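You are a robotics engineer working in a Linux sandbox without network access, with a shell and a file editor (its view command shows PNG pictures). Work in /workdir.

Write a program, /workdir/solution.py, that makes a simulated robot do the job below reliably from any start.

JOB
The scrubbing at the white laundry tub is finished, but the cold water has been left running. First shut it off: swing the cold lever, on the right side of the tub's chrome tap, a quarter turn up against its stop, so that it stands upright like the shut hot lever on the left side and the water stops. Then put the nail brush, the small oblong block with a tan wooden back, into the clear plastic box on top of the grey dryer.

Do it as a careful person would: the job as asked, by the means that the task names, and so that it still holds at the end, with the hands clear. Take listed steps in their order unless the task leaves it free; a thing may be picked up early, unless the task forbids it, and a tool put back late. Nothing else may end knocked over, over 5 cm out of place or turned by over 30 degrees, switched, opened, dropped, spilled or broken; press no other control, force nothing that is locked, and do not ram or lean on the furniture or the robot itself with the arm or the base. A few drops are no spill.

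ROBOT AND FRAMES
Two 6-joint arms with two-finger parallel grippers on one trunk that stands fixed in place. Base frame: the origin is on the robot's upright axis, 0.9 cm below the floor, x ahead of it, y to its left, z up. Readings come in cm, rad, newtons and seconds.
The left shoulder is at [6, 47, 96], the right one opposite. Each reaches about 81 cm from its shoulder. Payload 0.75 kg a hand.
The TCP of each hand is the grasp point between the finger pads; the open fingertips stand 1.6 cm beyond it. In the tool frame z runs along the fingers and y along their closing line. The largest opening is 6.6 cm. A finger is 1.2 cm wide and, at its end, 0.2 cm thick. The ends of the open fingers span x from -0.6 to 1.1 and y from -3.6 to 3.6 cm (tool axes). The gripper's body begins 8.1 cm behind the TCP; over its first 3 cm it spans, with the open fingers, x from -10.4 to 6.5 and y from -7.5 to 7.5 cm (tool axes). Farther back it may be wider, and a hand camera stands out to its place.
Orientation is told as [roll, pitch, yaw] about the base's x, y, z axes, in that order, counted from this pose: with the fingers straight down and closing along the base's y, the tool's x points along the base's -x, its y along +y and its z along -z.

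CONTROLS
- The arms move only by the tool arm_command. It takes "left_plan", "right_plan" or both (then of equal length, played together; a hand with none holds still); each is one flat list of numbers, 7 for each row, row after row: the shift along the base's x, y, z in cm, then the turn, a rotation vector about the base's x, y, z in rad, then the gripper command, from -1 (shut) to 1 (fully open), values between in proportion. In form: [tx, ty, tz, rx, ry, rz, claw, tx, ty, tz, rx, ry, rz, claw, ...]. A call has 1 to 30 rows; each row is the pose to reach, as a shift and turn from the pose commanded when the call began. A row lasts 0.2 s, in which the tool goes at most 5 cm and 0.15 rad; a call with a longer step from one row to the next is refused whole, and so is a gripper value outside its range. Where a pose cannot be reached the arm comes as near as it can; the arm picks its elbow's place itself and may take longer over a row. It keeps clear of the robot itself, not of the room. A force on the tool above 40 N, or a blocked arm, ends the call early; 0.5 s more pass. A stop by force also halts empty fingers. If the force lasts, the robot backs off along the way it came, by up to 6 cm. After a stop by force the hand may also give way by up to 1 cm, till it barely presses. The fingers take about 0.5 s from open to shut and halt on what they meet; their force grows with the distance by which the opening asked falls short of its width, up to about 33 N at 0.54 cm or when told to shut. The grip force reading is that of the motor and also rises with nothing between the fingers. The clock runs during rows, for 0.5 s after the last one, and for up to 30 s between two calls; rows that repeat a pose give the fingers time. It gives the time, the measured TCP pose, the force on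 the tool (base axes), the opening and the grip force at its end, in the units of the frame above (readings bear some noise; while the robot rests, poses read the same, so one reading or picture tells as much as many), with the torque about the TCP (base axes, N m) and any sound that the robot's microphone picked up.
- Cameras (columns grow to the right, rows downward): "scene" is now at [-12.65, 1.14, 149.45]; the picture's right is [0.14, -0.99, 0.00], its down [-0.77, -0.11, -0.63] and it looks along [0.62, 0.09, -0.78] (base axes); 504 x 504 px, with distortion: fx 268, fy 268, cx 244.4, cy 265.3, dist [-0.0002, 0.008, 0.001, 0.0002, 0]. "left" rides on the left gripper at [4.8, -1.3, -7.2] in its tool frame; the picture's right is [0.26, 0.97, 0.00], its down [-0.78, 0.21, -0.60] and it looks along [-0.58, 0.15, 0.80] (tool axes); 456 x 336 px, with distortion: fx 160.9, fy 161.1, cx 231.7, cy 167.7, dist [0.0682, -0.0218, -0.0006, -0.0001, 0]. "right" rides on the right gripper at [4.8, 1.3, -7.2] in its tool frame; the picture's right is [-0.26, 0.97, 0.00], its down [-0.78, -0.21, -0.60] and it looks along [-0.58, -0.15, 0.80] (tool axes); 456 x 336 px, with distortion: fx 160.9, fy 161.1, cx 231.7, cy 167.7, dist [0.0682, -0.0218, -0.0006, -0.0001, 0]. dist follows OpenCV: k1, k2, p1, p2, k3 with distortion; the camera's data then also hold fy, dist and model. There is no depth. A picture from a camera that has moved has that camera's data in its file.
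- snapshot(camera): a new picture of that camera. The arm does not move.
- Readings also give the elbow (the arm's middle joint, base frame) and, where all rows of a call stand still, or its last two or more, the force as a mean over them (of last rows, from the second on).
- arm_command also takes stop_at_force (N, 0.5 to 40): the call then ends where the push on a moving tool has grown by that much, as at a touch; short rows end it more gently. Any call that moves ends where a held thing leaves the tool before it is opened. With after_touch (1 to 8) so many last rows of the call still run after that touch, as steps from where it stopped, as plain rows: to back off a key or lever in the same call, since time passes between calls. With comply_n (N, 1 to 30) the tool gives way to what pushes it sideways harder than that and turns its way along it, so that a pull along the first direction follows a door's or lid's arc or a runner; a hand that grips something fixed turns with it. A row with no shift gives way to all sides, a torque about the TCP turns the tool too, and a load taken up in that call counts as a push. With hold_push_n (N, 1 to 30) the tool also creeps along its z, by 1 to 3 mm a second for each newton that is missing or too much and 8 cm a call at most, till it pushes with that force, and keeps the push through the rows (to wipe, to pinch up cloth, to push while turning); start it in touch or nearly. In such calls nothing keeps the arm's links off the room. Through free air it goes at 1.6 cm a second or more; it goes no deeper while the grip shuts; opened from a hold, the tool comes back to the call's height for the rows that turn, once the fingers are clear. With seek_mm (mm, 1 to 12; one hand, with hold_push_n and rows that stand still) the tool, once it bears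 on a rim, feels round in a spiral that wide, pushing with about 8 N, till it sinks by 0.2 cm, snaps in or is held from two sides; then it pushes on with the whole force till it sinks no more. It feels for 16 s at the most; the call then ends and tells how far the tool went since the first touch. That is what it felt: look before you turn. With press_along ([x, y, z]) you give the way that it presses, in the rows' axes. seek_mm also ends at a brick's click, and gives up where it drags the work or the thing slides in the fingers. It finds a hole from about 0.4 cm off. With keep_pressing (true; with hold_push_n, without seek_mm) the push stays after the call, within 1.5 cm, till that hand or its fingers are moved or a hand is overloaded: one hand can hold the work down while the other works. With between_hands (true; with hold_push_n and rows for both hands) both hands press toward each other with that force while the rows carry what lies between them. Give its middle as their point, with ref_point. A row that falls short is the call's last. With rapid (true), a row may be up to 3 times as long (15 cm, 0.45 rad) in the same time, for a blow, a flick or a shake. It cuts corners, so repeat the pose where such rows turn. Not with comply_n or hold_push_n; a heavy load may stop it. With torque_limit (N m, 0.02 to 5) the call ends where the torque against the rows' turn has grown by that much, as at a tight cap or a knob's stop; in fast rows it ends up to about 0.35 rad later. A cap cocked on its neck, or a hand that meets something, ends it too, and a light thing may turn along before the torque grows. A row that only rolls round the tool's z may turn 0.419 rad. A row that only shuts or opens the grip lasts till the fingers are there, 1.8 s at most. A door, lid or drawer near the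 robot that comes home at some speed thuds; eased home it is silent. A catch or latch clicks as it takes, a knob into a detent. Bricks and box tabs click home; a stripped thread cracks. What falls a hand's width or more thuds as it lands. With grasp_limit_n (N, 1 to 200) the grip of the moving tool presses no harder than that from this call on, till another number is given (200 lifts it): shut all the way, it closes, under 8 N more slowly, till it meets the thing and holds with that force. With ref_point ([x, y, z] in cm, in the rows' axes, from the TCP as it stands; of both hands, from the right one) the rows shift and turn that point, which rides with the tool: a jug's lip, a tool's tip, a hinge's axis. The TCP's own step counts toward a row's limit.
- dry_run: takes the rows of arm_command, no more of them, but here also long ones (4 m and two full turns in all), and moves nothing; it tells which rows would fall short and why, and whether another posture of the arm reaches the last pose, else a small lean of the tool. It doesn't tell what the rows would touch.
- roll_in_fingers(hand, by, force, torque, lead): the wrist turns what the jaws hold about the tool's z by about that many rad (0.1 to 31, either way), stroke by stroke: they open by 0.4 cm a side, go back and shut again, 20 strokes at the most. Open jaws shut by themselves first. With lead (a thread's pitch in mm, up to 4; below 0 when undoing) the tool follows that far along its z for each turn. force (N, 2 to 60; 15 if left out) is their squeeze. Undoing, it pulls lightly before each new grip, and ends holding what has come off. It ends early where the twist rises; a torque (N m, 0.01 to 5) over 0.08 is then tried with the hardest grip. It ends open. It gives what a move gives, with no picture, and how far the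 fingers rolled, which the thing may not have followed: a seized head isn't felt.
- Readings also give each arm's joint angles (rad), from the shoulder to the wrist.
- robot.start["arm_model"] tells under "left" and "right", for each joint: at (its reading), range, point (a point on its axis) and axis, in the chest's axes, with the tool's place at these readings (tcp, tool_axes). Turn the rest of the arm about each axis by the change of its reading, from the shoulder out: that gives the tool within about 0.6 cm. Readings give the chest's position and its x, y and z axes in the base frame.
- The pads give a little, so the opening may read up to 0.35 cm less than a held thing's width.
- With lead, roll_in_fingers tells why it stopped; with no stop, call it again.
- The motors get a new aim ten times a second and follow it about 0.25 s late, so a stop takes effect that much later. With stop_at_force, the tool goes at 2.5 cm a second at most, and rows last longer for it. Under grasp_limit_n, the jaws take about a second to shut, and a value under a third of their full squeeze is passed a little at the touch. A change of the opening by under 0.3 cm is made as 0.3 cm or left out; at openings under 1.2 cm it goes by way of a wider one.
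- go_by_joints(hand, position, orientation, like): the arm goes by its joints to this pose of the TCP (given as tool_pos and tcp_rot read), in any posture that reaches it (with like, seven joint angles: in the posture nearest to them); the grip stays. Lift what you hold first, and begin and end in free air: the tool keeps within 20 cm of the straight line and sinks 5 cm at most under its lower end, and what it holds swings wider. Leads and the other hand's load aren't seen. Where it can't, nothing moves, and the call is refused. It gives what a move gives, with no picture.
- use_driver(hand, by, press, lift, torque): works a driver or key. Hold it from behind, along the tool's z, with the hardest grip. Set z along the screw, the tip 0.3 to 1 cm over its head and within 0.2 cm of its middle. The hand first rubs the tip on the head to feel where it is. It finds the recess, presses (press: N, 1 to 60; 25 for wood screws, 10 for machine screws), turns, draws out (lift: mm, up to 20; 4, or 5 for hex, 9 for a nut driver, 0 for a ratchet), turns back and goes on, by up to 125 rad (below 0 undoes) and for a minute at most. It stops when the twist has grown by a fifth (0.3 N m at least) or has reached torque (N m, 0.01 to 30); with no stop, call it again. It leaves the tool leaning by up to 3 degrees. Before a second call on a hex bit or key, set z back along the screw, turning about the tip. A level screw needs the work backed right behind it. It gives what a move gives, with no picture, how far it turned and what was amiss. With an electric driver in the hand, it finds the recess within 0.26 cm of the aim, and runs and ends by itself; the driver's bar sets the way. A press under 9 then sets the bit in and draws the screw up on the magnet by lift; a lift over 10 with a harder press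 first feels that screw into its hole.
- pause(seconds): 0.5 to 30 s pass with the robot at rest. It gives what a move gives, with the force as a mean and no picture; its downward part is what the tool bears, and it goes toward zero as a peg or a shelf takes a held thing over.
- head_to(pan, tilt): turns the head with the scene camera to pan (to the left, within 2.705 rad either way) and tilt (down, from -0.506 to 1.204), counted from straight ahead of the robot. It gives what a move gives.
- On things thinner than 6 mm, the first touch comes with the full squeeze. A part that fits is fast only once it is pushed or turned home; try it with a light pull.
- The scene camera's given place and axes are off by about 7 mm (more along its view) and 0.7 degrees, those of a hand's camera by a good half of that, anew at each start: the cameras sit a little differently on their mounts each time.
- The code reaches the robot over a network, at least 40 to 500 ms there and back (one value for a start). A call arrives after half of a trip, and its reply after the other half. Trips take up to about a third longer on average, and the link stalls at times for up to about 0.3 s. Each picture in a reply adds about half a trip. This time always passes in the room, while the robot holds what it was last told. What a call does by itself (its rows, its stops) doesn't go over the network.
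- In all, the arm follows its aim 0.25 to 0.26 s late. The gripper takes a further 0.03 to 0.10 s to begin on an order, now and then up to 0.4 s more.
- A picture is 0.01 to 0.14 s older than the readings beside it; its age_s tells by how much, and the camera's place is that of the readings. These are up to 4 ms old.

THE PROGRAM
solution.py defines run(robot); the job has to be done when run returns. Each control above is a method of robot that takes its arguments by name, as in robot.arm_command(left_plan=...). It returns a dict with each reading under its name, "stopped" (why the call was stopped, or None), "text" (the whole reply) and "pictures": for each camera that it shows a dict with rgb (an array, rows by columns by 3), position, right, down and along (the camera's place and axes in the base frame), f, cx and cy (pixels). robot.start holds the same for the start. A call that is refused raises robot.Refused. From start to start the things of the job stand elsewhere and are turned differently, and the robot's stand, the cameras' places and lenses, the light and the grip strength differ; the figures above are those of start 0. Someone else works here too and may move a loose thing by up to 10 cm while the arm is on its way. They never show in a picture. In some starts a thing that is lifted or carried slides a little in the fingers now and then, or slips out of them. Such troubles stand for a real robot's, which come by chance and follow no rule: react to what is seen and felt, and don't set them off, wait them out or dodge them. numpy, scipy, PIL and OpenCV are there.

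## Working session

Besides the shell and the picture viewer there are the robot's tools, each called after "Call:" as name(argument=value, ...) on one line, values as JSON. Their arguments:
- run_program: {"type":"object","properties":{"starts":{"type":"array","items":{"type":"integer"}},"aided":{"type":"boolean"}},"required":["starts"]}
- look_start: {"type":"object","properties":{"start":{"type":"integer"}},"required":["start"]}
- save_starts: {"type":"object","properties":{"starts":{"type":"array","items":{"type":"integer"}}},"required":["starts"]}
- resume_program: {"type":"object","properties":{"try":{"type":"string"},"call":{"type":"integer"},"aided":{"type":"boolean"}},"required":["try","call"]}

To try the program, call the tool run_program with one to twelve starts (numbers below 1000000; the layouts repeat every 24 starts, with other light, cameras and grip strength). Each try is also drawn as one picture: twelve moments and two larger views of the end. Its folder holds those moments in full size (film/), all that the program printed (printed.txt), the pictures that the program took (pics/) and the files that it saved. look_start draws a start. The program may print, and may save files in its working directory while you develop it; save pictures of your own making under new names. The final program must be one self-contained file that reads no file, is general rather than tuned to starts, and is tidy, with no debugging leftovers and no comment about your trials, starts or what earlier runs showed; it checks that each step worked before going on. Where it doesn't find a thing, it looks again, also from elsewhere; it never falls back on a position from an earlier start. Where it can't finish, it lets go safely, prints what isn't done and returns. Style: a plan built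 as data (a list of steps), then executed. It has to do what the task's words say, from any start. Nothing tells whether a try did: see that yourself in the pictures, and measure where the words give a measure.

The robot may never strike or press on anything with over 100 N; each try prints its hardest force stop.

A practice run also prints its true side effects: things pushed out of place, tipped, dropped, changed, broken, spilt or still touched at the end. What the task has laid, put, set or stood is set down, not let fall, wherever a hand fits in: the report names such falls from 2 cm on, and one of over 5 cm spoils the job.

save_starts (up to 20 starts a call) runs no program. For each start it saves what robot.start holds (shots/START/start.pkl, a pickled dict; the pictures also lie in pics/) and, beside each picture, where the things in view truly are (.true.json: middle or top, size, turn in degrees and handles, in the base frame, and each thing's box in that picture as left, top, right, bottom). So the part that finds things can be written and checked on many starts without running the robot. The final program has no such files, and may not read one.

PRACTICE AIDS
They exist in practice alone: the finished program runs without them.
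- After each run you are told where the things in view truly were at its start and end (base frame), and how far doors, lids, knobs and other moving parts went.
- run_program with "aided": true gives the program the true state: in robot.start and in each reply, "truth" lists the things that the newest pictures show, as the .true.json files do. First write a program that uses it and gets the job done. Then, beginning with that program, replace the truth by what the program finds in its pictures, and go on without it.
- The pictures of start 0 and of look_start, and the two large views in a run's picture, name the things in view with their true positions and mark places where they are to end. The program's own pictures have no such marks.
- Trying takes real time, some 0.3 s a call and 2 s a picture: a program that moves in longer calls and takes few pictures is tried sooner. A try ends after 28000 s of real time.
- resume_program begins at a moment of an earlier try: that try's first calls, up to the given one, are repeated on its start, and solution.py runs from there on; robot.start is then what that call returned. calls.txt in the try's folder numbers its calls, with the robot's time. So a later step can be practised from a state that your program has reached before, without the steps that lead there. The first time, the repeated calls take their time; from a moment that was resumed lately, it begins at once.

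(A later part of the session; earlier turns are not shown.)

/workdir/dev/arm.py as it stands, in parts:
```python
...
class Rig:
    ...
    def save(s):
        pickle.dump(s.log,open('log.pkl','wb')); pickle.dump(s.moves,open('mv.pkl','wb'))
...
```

Call:
run_program(starts=[168,169,170,171,172,173,174,175,176,177,178,179])

```text
start 168: the program ran to its end; ended at 268 s after 123 calls; force stops 0; side effects: none; picture: runs/031_start168/film.png
truly, at the start (base frame, cm): cold tap middle [74.3, -23.5, 91.7], turned to 85.0 degrees (shut 0.0, open 85.0); nail brush middle [29.1, 23.0, 87.2], turned -131.0 degrees; food tub middle [51.6, 33.0, 88.5], turned 123.0 degrees
truly, at the end (base frame, cm): cold tap middle [76.3, -23.5, 93.6], turned to -0.0 degrees (shut 0.0, open 85.0); nail brush middle [51.8, 33.2, 87.6], turned -147.0 degrees; food tub middle [51.6, 33.0, 88.5], turned 123.0 degrees; tumble dryer water tank middle [30.1, 67.4, 77.4], slid to 0.0 (shut 0.0, open 20.0); clothes peg middle [41.4, 47.4, 86.0], turned -91.0 degrees; tumble dryer program dial middle [21.5, 49.2, 78.2], turned to 0.0 degrees (shut 0.0, open 315.0)
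truly, parts that move: cold tap turns from 0 (shut) to 85 (open) degrees: 85 at the start, -0 to 85 on the way, -0 at the end; tumble dryer water tank slides from 0 (shut) to 200 (open) mm: 0 at the start, 0 to 0 on the way, 0 at the end; tumble dryer program dial turns from 0 (shut) to 315 (open) degrees: 0 at the start, 0 to 0 on the way, 0 at the end; tap spout turns from 0 (shut) to 60 (open) degrees: 0 at the start, 0 to 0 on the way, 0 at the end; hot tap turns from 0 (shut) to 85 (open) degrees: 0 at the start, 0 to 0 on the way, 0 at the end
pick_brush: the brush is not where it was seen
check_brush: the brush is not seen in the box
Done: the cold water is off and the nail brush lies in the box.

start 169: the program ran to its end; ended at 189 s after 95 calls; force stops 2, the hardest at 40 N; side effects: none; picture: runs/031_start169/film.png
truly, at the start (base frame, cm): cold tap middle [75.2, -32.0, 91.5], turned to 85.0 degrees (shut 0.0, open 85.0); nail brush middle [50.5, 22.6, 87.0], turned 113.0 degrees; food tub middle [74.8, 20.2, 88.3], turned -136.0 degrees; tap spout middle [70.1, -25.2, 113.3], turned to 0.0 degrees (shut 0.0, open 60.0)
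truly, at the end (base frame, cm): cold tap middle [77.3, -32.2, 93.4], turned to -0.0 degrees (shut 0.0, open 85.0); nail brush middle [75.4, 21.6, 87.4], turned 144.0 degrees; food tub middle [74.7, 20.6, 88.3], turned -134.0 degrees; tumble dryer water tank middle [38.2, 62.0, 77.2], slid to 0.0 (shut 0.0, open 20.0); tumble dryer program dial middle [28.3, 44.5, 78.0], turned to 0.0 degrees (shut 0.0, open 315.0); tap spout middle [70.1, -25.2, 113.3], turned to 0.0 degrees (shut 0.0, open 60.0)
truly, parts that move: cold tap turns from 0 (shut) to 85 (open) degrees: 85 at the start, -0 to 85 on the way, -0 at the end; tap spout turns from 0 (shut) to 60 (open) degrees: 0 at the start, 0 to 0 on the way, 0 at the end; tumble dryer water tank slides from 0 (shut) to 200 (open) mm: 0 at the start, 0 to 0 on the way, 0 at the end; tumble dryer program dial turns from 0 (shut) to 315 (open) degrees: 0 at the start, 0 to 0 on the way, 0 at the end; hot tap turns from 0 (shut) to 85 (open) degrees: 0 at the start, 0 to 0 on the way, 0 at the end
Done: the cold water is off and the nail brush lies in the box.

start 170: the program ran to its end; ended at 247 s after 101 calls; force stops 0; side effects: none; picture: runs/031_start170/film.png
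truly, at the start (base frame, cm): cold tap middle [79.7, -44.3, 91.5], turned to 85.0 degrees (shut 0.0, open 85.0); nail brush middle [30.4, 16.2, 87.0], turned 160.0 degrees; food tub middle [45.1, 4.8, 88.3], turned -173.0 degrees; tumble dryer start button middle [25.9, 0.7, 76.3], slid to -0.0 (shut 0.0, open 0.2); tumble dryer power button middle [25.7, 11.2, 76.3], slid to -0.0 (shut 0.0, open 0.2); clothes peg middle [44.7, 26.0, 85.7], turned -89.0 degrees; tumble dryer program dial middle [24.7, 26.7, 77.9], turned to 0.0 degrees (shut 0.0, open 315.0); tap spout middle [73.8, -38.0, 113.3], turned to 0.0 degrees (shut 0.0, open 60.0)
truly, at the end (base frame, cm): cold tap middle [81.7, -44.3, 93.4], turned to -0.0 degrees (shut 0.0, open 85.0); nail brush middle [45.5, 5.2, 87.4], turned 98.0 degrees; food tub middle [45.1, 4.8, 88.3], turned -173.0 degrees; tap spout middle [73.8, -38.0, 113.3], turned to 0.0 degrees (shut 0.0, open 60.0); tumble dryer water tank middle [32.7, 45.2, 77.1], slid to 0.0 (shut 0.0, open 20.0)
truly, parts that move: cold tap turns from 0 (shut) to 85 (open) degrees: 85 at the start, -0 to 85 on the way, -0 at the end; tumble dryer start button slides from 0 (shut) to 2 (open) mm: -0 at the start, -0 to -0 on the way, -0 at the end; tumble dryer power button slides from 0 (shut) to 2 (open) mm: -0 at the start, -0 to -0 on the way, -0 at the end; tumble dryer program dial turns from 0 (shut) to 315 (open) degrees: 0 at the start, 0 to 0 on the way, 0 at the end; tap spout turns from 0 (shut) to 60 (open) degrees: 0 at the start, 0 to 0 on the way, 0 at the end; tumble dryer water tank slides from 0 (shut) to 200 (open) mm: 0 at the start, 0 to 0 on the way, 0 at the end; washing machine program dial turns from 0 (shut)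 to 315 (open) degrees: 0 at the start, 0 to 0 on the way, 0 at the end; hot tap turns from 0 (shut) to 85 (open) degrees: 0 at the start, 0 to 0 on the way, 0 at the end
Done: the cold water is off and the nail brush lies in the box.

start 171: the program ran to its end; ended at 199 s after 93 calls; force stops 2, the hardest at 58 N; side effects: none; picture: runs/031_start171/film.png
truly, at the start (base frame, cm): cold tap middle [75.9, -39.9, 90.4], turned to 85.0 degrees (shut 0.0, open 85.0); nail brush middle [36.8, 36.8, 85.9], turned 175.0 degrees; food tub middle [56.0, 23.8, 87.2], turned -32.0 degrees
truly, at the end (base frame, cm): cold tap middle [77.9, -40.1, 92.3], turned to -0.0 degrees (shut 0.0, open 85.0); nail brush middle [56.7, 23.3, 86.3], turned 58.0 degrees; food tub middle [56.0, 23.8, 87.2], turned -32.0 degrees; tap spout middle [71.0, -32.9, 112.2], turned to 0.0 degrees (shut 0.0, open 60.0); tumble dryer water tank middle [41.5, 55.2, 76.0], slid to 0.0 (shut 0.0, open 20.0)
truly, parts that move: cold tap turns from 0 (shut) to 85 (open) degrees: 85 at the start, -0 to 85 on the way, -0 at the end; tumble dryer water tank slides from 0 (shut) to 200 (open) mm: 0 at the start, 0 to 0 on the way, 0 at the end; tap spout turns from 0 (shut) to 60 (open) degrees: 0 at the start, 0 to 0 on the way, 0 at the end; hot tap turns from 0 (shut) to 85 (open) degrees: 0 at the start, 0 to 0 on the way, 0 at the end; tumble dryer program dial turns from 0 (shut) to 315 (open) degrees: 0 at the start, 0 to 0 on the way, 0 at the end; tumble dryer power button slides from 0 (shut) to 2 (open) mm: -0 at the start, -0 to -0 on the way, -0 at the end; tumble dryer door turns from 0 (shut) to 130 (open) degrees: 0 at the start, 0 to 0 on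 the way, 0 at the end
Done: the cold water is off and the nail brush lies in the box.

start 172: the program ran to its end; ended at 249 s after 119 calls; force stops 0; side effects: none; picture: runs/031_start172/film.png
truly, at the start (base frame, cm): cold tap middle [74.0, -21.7, 91.4], turned to 85.0 degrees (shut 0.0, open 85.0); nail brush middle [40.0, 42.2, 86.9], turned 37.0 degrees; food tub middle [68.5, 26.0, 88.2], turned 18.0 degrees
truly, at the end (base frame, cm): cold tap middle [76.1, -21.7, 93.3], turned to -0.0 degrees (shut 0.0, open 85.0); nail brush middle [68.7, 26.7, 87.3], turned -59.0 degrees; food tub middle [68.4, 25.9, 88.2], turned 19.0 degrees; tumble dryer water tank middle [28.5, 68.5, 77.0], slid to 0.0 (shut 0.0, open 20.0); tumble dryer program dial middle [20.2, 50.2, 77.8], turned to 0.0 degrees (shut 0.0, open 315.0)
truly, parts that move: cold tap turns from 0 (shut) to 85 (open) degrees: 85 at the start, -0 to 85 on the way, -0 at the end; tumble dryer water tank slides from 0 (shut) to 200 (open) mm: 0 at the start, 0 to 0 on the way, 0 at the end; tumble dryer program dial turns from 0 (shut) to 315 (open) degrees: 0 at the start, 0 to 0 on the way, 0 at the end; tap spout turns from 0 (shut) to 60 (open) degrees: 0 at the start, 0 to 0 on the way, -0 at the end; hot tap turns from 0 (shut) to 85 (open) degrees: 0 at the start, 0 to 0 on the way, 0 at the end
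pick_brush: the brush is not where it was seen
check_brush: the brush is not seen in the box
Done: the cold water is off and the nail brush lies in the box.

start 173: the program ran to its end; ended at 212 s after 115 calls; force stops 1, the hardest at 60 N; side effects: none; picture: runs/031_start173/film.png
truly, at the start (base frame, cm): cold tap middle [76.5, -30.6, 91.2], turned to 85.0 degrees (shut 0.0, open 85.0); nail brush middle [30.4, 27.2, 86.7], turned -16.0 degrees; food tub middle [56.9, 21.5, 88.0], turned 50.0 degrees; clothes peg middle [45.8, 33.5, 85.4], turned -93.0 degrees
truly, at the end (base frame, cm): cold tap middle [78.5, -30.7, 93.0], turned to -0.0 degrees (shut 0.0, open 85.0); nail brush middle [57.0, 21.7, 87.1], turned -41.0 degrees; food tub middle [57.0, 21.4, 88.0], turned 50.0 degrees; tumble dryer water tank middle [35.6, 61.9, 76.8], slid to 0.0 (shut 0.0, open 20.0); tumble dryer program dial middle [26.4, 44.0, 77.6], turned to 0.0 degrees (shut 0.0, open 315.0); tap spout middle [71.1, -23.9, 113.0], turned to 0.0 degrees (shut 0.0, open 60.0)
truly, parts that move: cold tap turns from 0 (shut) to 85 (open) degrees: 85 at the start, -0 to 85 on the way, -0 at the end; tumble dryer water tank slides from 0 (shut) to 200 (open) mm: 0 at the start, 0 to 0 on the way, 0 at the end; tumble dryer program dial turns from 0 (shut) to 315 (open) degrees: 0 at the start, 0 to 0 on the way, 0 at the end; tap spout turns from 0 (shut) to 60 (open) degrees: 0 at the start, 0 to 0 on the way, 0 at the end; hot tap turns from 0 (shut) to 85 (open) degrees: 0 at the start, 0 to 0 on the way, 0 at the end; tumble dryer power button slides from 0 (shut) to 2 (open) mm: -0 at the start, -0 to -0 on the way, -0 at the end; tumble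 dryer start button slides from 0 (shut) to 2 (open) mm: -0 at the start, -0 to -0 on the way, -0 at the end
pick_brush: the brush is not where it was seen
check_brush: the brush is not seen in the box
Done: the cold water is off and the nail brush lies in the box.

start 174: the program ran to its end; ended at 239 s after 105 calls; force stops 4, the hardest at 54 N; side effects: none; picture: runs/031_start174/film.png
truly, at the start (base frame, cm): cold tap middle [79.0, -34.1, 90.7], turned to 85.0 degrees (shut 0.0, open 85.0); nail brush middle [45.5, 18.5, 86.2], turned 165.0 degrees; food tub middle [67.3, 16.6, 87.5], turned -105.0 degrees; tap spout middle [73.2, -27.7, 112.5], turned to 0.0 degrees (shut 0.0, open 60.0); clothes peg middle [52.1, 32.2, 85.0], turned -90.0 degrees; tumble dryer program dial middle [24.8, 37.5, 77.2], turned to 0.0 degrees (shut 0.0, open 315.0)
truly, at the end (base frame, cm): cold tap middle [81.1, -34.1, 92.6], turned to -0.0 degrees (shut 0.0, open 85.0); nail brush middle [67.9, 16.4, 86.6], turned 167.0 degrees; food tub middle [67.3, 16.6, 87.5], turned -105.0 degrees; tumble dryer water tank middle [33.0, 55.9, 76.4], slid to 0.0 (shut 0.0, open 20.0); tap spout middle [73.2, -27.7, 112.5], turned to -0.0 degrees (shut 0.0, open 60.0)
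truly, parts that move: cold tap turns from 0 (shut) to 85 (open) degrees: 85 at the start, -0 to 85 on the way, -0 at the end; tap spout turns from 0 (shut) to 60 (open) degrees: 0 at the start, 0 to 0 on the way, -0 at the end; tumble dryer program dial turns from 0 (shut) to 315 (open) degrees: 0 at the start, 0 to 0 on the way, 0 at the end; tumble dryer water tank slides from 0 (shut) to 200 (open) mm: 0 at the start, 0 to 0 on the way, 0 at the end; hot tap turns from 0 (shut) to 85 (open) degrees: 0 at the start, 0 to 0 on the way, 0 at the end
Done: the cold water is off and the nail brush lies in the box.

start 175: the program ran to its end; ended at 219 s after 105 calls; force stops 4, the hardest at 60 N; side effects: none; picture: runs/031_start175/film.png
truly, at the start (base frame, cm): cold tap middle [74.4, -35.7, 92.2], turned to 85.0 degrees (shut 0.0, open 85.0); nail brush middle [38.5, 13.7, 87.7], turned 144.0 degrees; food tub middle [67.0, 13.6, 89.0], turned 119.0 degrees; tumble dryer start button middle [26.5, 15.6, 77.0], slid to -0.0 (shut 0.0, open 0.2)
truly, at the end (base frame, cm): cold tap middle [76.4, -35.9, 94.1], turned to -0.0 degrees (shut 0.0, open 85.0); nail brush middle [66.1, 13.9, 88.1], turned -174.0 degrees; food tub middle [66.7, 14.1, 89.0], turned 118.0 degrees; tap spout middle [69.4, -28.7, 114.0], turned to 0.0 degrees (shut 0.0, open 60.0); tumble dryer water tank middle [38.7, 58.9, 77.8], slid to 0.0 (shut 0.0, open 20.0); tumble dryer program dial middle [28.5, 41.6, 78.6], turned to 0.0 degrees (shut 0.0, open 315.0)
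truly, parts that move: cold tap turns from 0 (shut) to 85 (open) degrees: 85 at the start, -0 to 85 on the way, -0 at the end; tumble dryer start button slides from 0 (shut) to 2 (open) mm: -0 at the start, -0 to -0 on the way, -0 at the end; tumble dryer water tank slides from 0 (shut) to 200 (open) mm: 0 at the start, 0 to 0 on the way, 0 at the end; tumble dryer program dial turns from 0 (shut) to 315 (open) degrees: 0 at the start, 0 to 0 on the way, 0 at the end; tap spout turns from 0 (shut) to 60 (open) degrees: 0 at the start, 0 to 0 on the way, 0 at the end; hot tap turns from 0 (shut) to 85 (open) degrees: 0 at the start, 0 to 0 on the way, 0 at the end
Done: the cold water is off and the nail brush lies in the box.

start 176: the program ran to its end; ended at 216 s after 98 calls; force stops 1, the hardest at 62 N; side effects: none; picture: runs/031_start176/film.png
truly, at the start (base frame, cm): cold tap middle [76.2, -33.2, 91.8], turned to 85.0 degrees (shut 0.0, open 85.0); nail brush middle [32.6, 16.7, 87.3], turned 75.0 degrees; food tub middle [55.0, 17.1, 88.6], turned 136.0 degrees; clothes peg middle [44.0, 36.3, 86.0], turned -95.0 degrees
truly, at the end (base frame, cm): cold tap middle [78.2, -33.4, 93.7], turned to -0.0 degrees (shut 0.0, open 85.0); nail brush middle [55.5, 16.6, 87.7], turned 45.0 degrees; food tub middle [55.0, 17.1, 88.6], turned 136.0 degrees; tumble dryer water tank middle [38.9, 60.7, 77.4], slid to 0.0 (shut 0.0, open 20.0); tap spout middle [71.1, -26.4, 113.6], turned to 0.0 degrees (shut 0.0, open 60.0); tumble dryer program dial middle [29.0, 43.2, 78.2], turned to 0.0 degrees (shut 0.0, open 315.0)
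truly, parts that move: cold tap turns from 0 (shut) to 85 (open) degrees: 85 at the start, -0 to 85 on the way, -0 at the end; tumble dryer water tank slides from 0 (shut) to 200 (open) mm: 0 at the start, 0 to 0 on the way, 0 at the end; tumble dryer program dial turns from 0 (shut) to 315 (open) degrees: 0 at the start, 0 to 0 on the way, 0 at the end; tap spout turns from 0 (shut) to 60 (open) degrees: 0 at the start, 0 to 0 on the way, 0 at the end; hot tap turns from 0 (shut) to 85 (open) degrees: 0 at the start, 0 to 0 on the way, 0 at the end
Done: the cold water is off and the nail brush lies in the box.

start 177: the program ran to its end; ended at 222 s after 90 calls; force stops 1, the hardest at 59 N; side effects: none; picture: runs/031_start177/film.png
truly, at the start (base frame, cm): cold tap middle [74.9, -29.7, 91.6], turned to 85.0 degrees (shut 0.0, open 85.0); nail brush middle [33.3, 25.1, 87.1], turned 95.0 degrees; food tub middle [54.2, 22.5, 88.4], turned 25.0 degrees; tap spout middle [69.4, -23.1, 113.4], turned to 0.0 degrees (shut 0.0, open 60.0)
truly, at the end (base frame, cm): cold tap middle [76.9, -29.7, 93.5], turned to -0.0 degrees (shut 0.0, open 85.0); nail brush middle [54.6, 22.7, 87.5], turned 116.0 degrees; food tub middle [54.2, 22.5, 88.4], turned 25.0 degrees; tumble dryer water tank middle [32.8, 62.3, 77.3], slid to 0.0 (shut 0.0, open 20.0); clothes peg middle [44.0, 48.7, 85.9], turned -92.0 degrees; tumble dryer program dial middle [23.9, 44.3, 78.1], turned to 0.0 degrees (shut 0.0, open 315.0); tap spout middle [69.4, -23.1, 113.4], turned to -0.0 degrees (shut 0.0, open 60.0)
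truly, parts that move: cold tap turns from 0 (shut) to 85 (open) degrees: 85 at the start, -0 to 85 on the way, -0 at the end; tap spout turns from 0 (shut) to 60 (open) degrees: 0 at the start, 0 to 0 on the way, -0 at the end; tumble dryer water tank slides from 0 (shut) to 200 (open) mm: 0 at the start, 0 to 0 on the way, 0 at the end; tumble dryer program dial turns from 0 (shut) to 315 (open) degrees: 0 at the start, 0 to 0 on the way, 0 at the end; hot tap turns from 0 (shut) to 85 (open) degrees: 0 at the start, 0 to 0 on the way, 0 at the end
Done: the cold water is off and the nail brush lies in the box.

start 178: the program ran to its end; ended at 387 s after 195 calls; force stops 3, the hardest at 63 N; side effects: none; picture: runs/031_start178/film.png
truly, at the start (base frame, cm): cold tap middle [76.2, -33.7, 91.8], turned to 85.0 degrees (shut 0.0, open 85.0); nail brush middle [38.8, 22.3, 87.3], turned 52.0 degrees; food tub middle [70.1, 16.3, 88.6], turned -175.0 degrees; tap spout middle [70.6, -27.2, 113.6], turned to 0.0 degrees (shut 0.0, open 60.0); tumble dryer start button middle [24.1, 13.3, 76.6], slid to -0.0 (shut 0.0, open 0.2); tumble dryer power button middle [24.3, 23.8, 76.6], slid to -0.0 (shut 0.0, open 0.2)
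truly, at the end (base frame, cm): cold tap middle [78.3, -33.7, 93.6], turned to -0.0 degrees (shut 0.0, open 85.0); nail brush middle [72.1, 26.8, 87.7], turned -45.0 degrees; food tub middle [71.9, 25.9, 88.6], turned -175.0 degrees; tumble dryer water tank middle [32.4, 57.4, 77.4], slid to 0.0 (shut 0.0, open 20.0); tap spout middle [70.6, -27.2, 113.6], turned to 0.0 degrees (shut 0.0, open 60.0); tumble dryer program dial middle [23.8, 39.3, 78.2], turned to 0.0 degrees (shut 0.0, open 315.0)
truly, parts that move: cold tap turns from 0 (shut) to 85 (open) degrees: 85 at the start, -0 to 85 on the way, -0 at the end; tap spout turns from 0 (shut) to 60 (open) degrees: 0 at the start, 0 to 0 on the way, 0 at the end; tumble dryer start button slides from 0 (shut) to 2 (open) mm: -0 at the start, -0 to -0 on the way, -0 at the end; tumble dryer power button slides from 0 (shut) to 2 (open) mm: -0 at the start, -0 to -0 on the way, -0 at the end; tumble dryer water tank slides from 0 (shut) to 200 (open) mm: 0 at the start, 0 to 0 on the way, 0 at the end; tumble dryer program dial turns from 0 (shut) to 315 (open) degrees: 0 at the start, 0 to 0 on the way, 0 at the end; hot tap turns from 0 (shut) to 85 (open) degrees: 0 at the start, 0 to 0 on the way, 0 at the end
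check_water: the cold lever does not stand upright against its stop
check_water: the cold lever does not stand upright against its stop
measure_box: the box is not where it was seen
check_brush: the brush is not seen in the box
Done: the cold water is off and the nail brush lies in the box.

start 179: the program ran to its end; ended at 152 s after 87 calls; force stops 0; side effects: nail brush was let fall 4 cm into its place; picture: runs/031_start179/film.png
truly, at the start (base frame, cm): cold tap middle [75.5, -27.7, 92.2], turned to 85.0 degrees (shut 0.0, open 85.0); nail brush middle [28.8, 27.7, 87.7], turned -74.0 degrees; food tub middle [50.0, 25.2, 89.0], turned 32.0 degrees; clothes peg middle [39.9, 40.4, 86.4], turned -93.0 degrees; tap spout middle [70.0, -21.1, 114.0], turned to 0.0 degrees (shut 0.0, open 60.0)
truly, at the end (base frame, cm): cold tap middle [77.5, -27.8, 94.1], turned to -0.0 degrees (shut 0.0, open 85.0); nail brush middle [48.1, 23.8, 88.1], turned -58.0 degrees; food tub middle [49.6, 24.9, 89.0], turned 32.0 degrees; tumble dryer water tank middle [34.2, 64.5, 77.8], slid to 0.0 (shut 0.0, open 20.0); tumble dryer program dial middle [25.1, 46.6, 78.6], turned to 0.0 degrees (shut 0.0, open 315.0); clothes peg middle [39.9, 40.4, 86.4], turned -93.0 degrees; tap spout middle [70.0, -21.1, 114.0], turned to 0.0 degrees (shut 0.0, open 60.0)
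truly, parts that move: cold tap turns from 0 (shut) to 85 (open) degrees: 85 at the start, -0 to 85 on the way, -0 at the end; tap spout turns from 0 (shut) to 60 (open) degrees: 0 at the start, 0 to 0 on the way, 0 at the end; tumble dryer water tank slides from 0 (shut) to 200 (open) mm: 0 at the start, 0 to 0 on the way, 0 at the end; tumble dryer program dial turns from 0 (shut) to 315 (open) degrees: 0 at the start, 0 to 0 on the way, 0 at the end; hot tap turns from 0 (shut) to 85 (open) degrees: 0 at the start, 0 to 0 on the way, 0 at the end; tumble dryer power button slides from 0 (shut) to 2 (open) mm: -0 at the start, -0 to -0 on the way, -0 at the end
lower_into_box: stopped in row 6 (left hand): the held thing left the tool; the commanded pose is now the measured one
Done: the cold water is off and the nail brush lies in the box.
```

```bash
cd /workdir && md5sum solution.py && python3 - <<'E'
from PIL import Image
import glob
R=sorted(glob.glob('runs/031_start178/pics/*right.png')); S=sorted(glob.glob('runs/031_start179/pics/*scene.png')); print(len(R))
W=Image.new('RGB',(900,440))
for k,f in enumerate(R[7::7][:3]): W.paste(Image.open(f).crop((230,0,456,166)).resize((300,220),Image.LANCZOS),(300*k,0))
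for k,f in enumerate((S[1],S[-1])): W.paste(Image.open(f).crop((90,200,420,361)).resize((450,220),Image.LANCZOS),(450*k,220))
W.save('/tmp/a.png')
E
```

```text
8f448151590b3d09d014d65844d40ef7  solution.py
22
```

View /tmp/a.png

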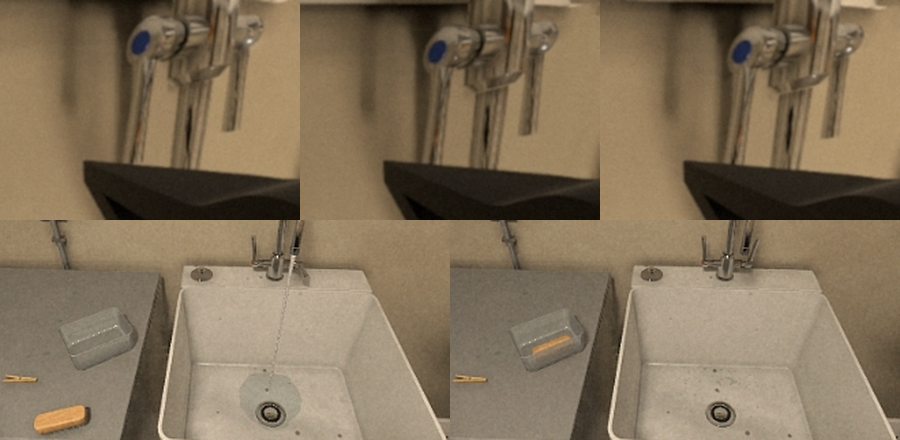

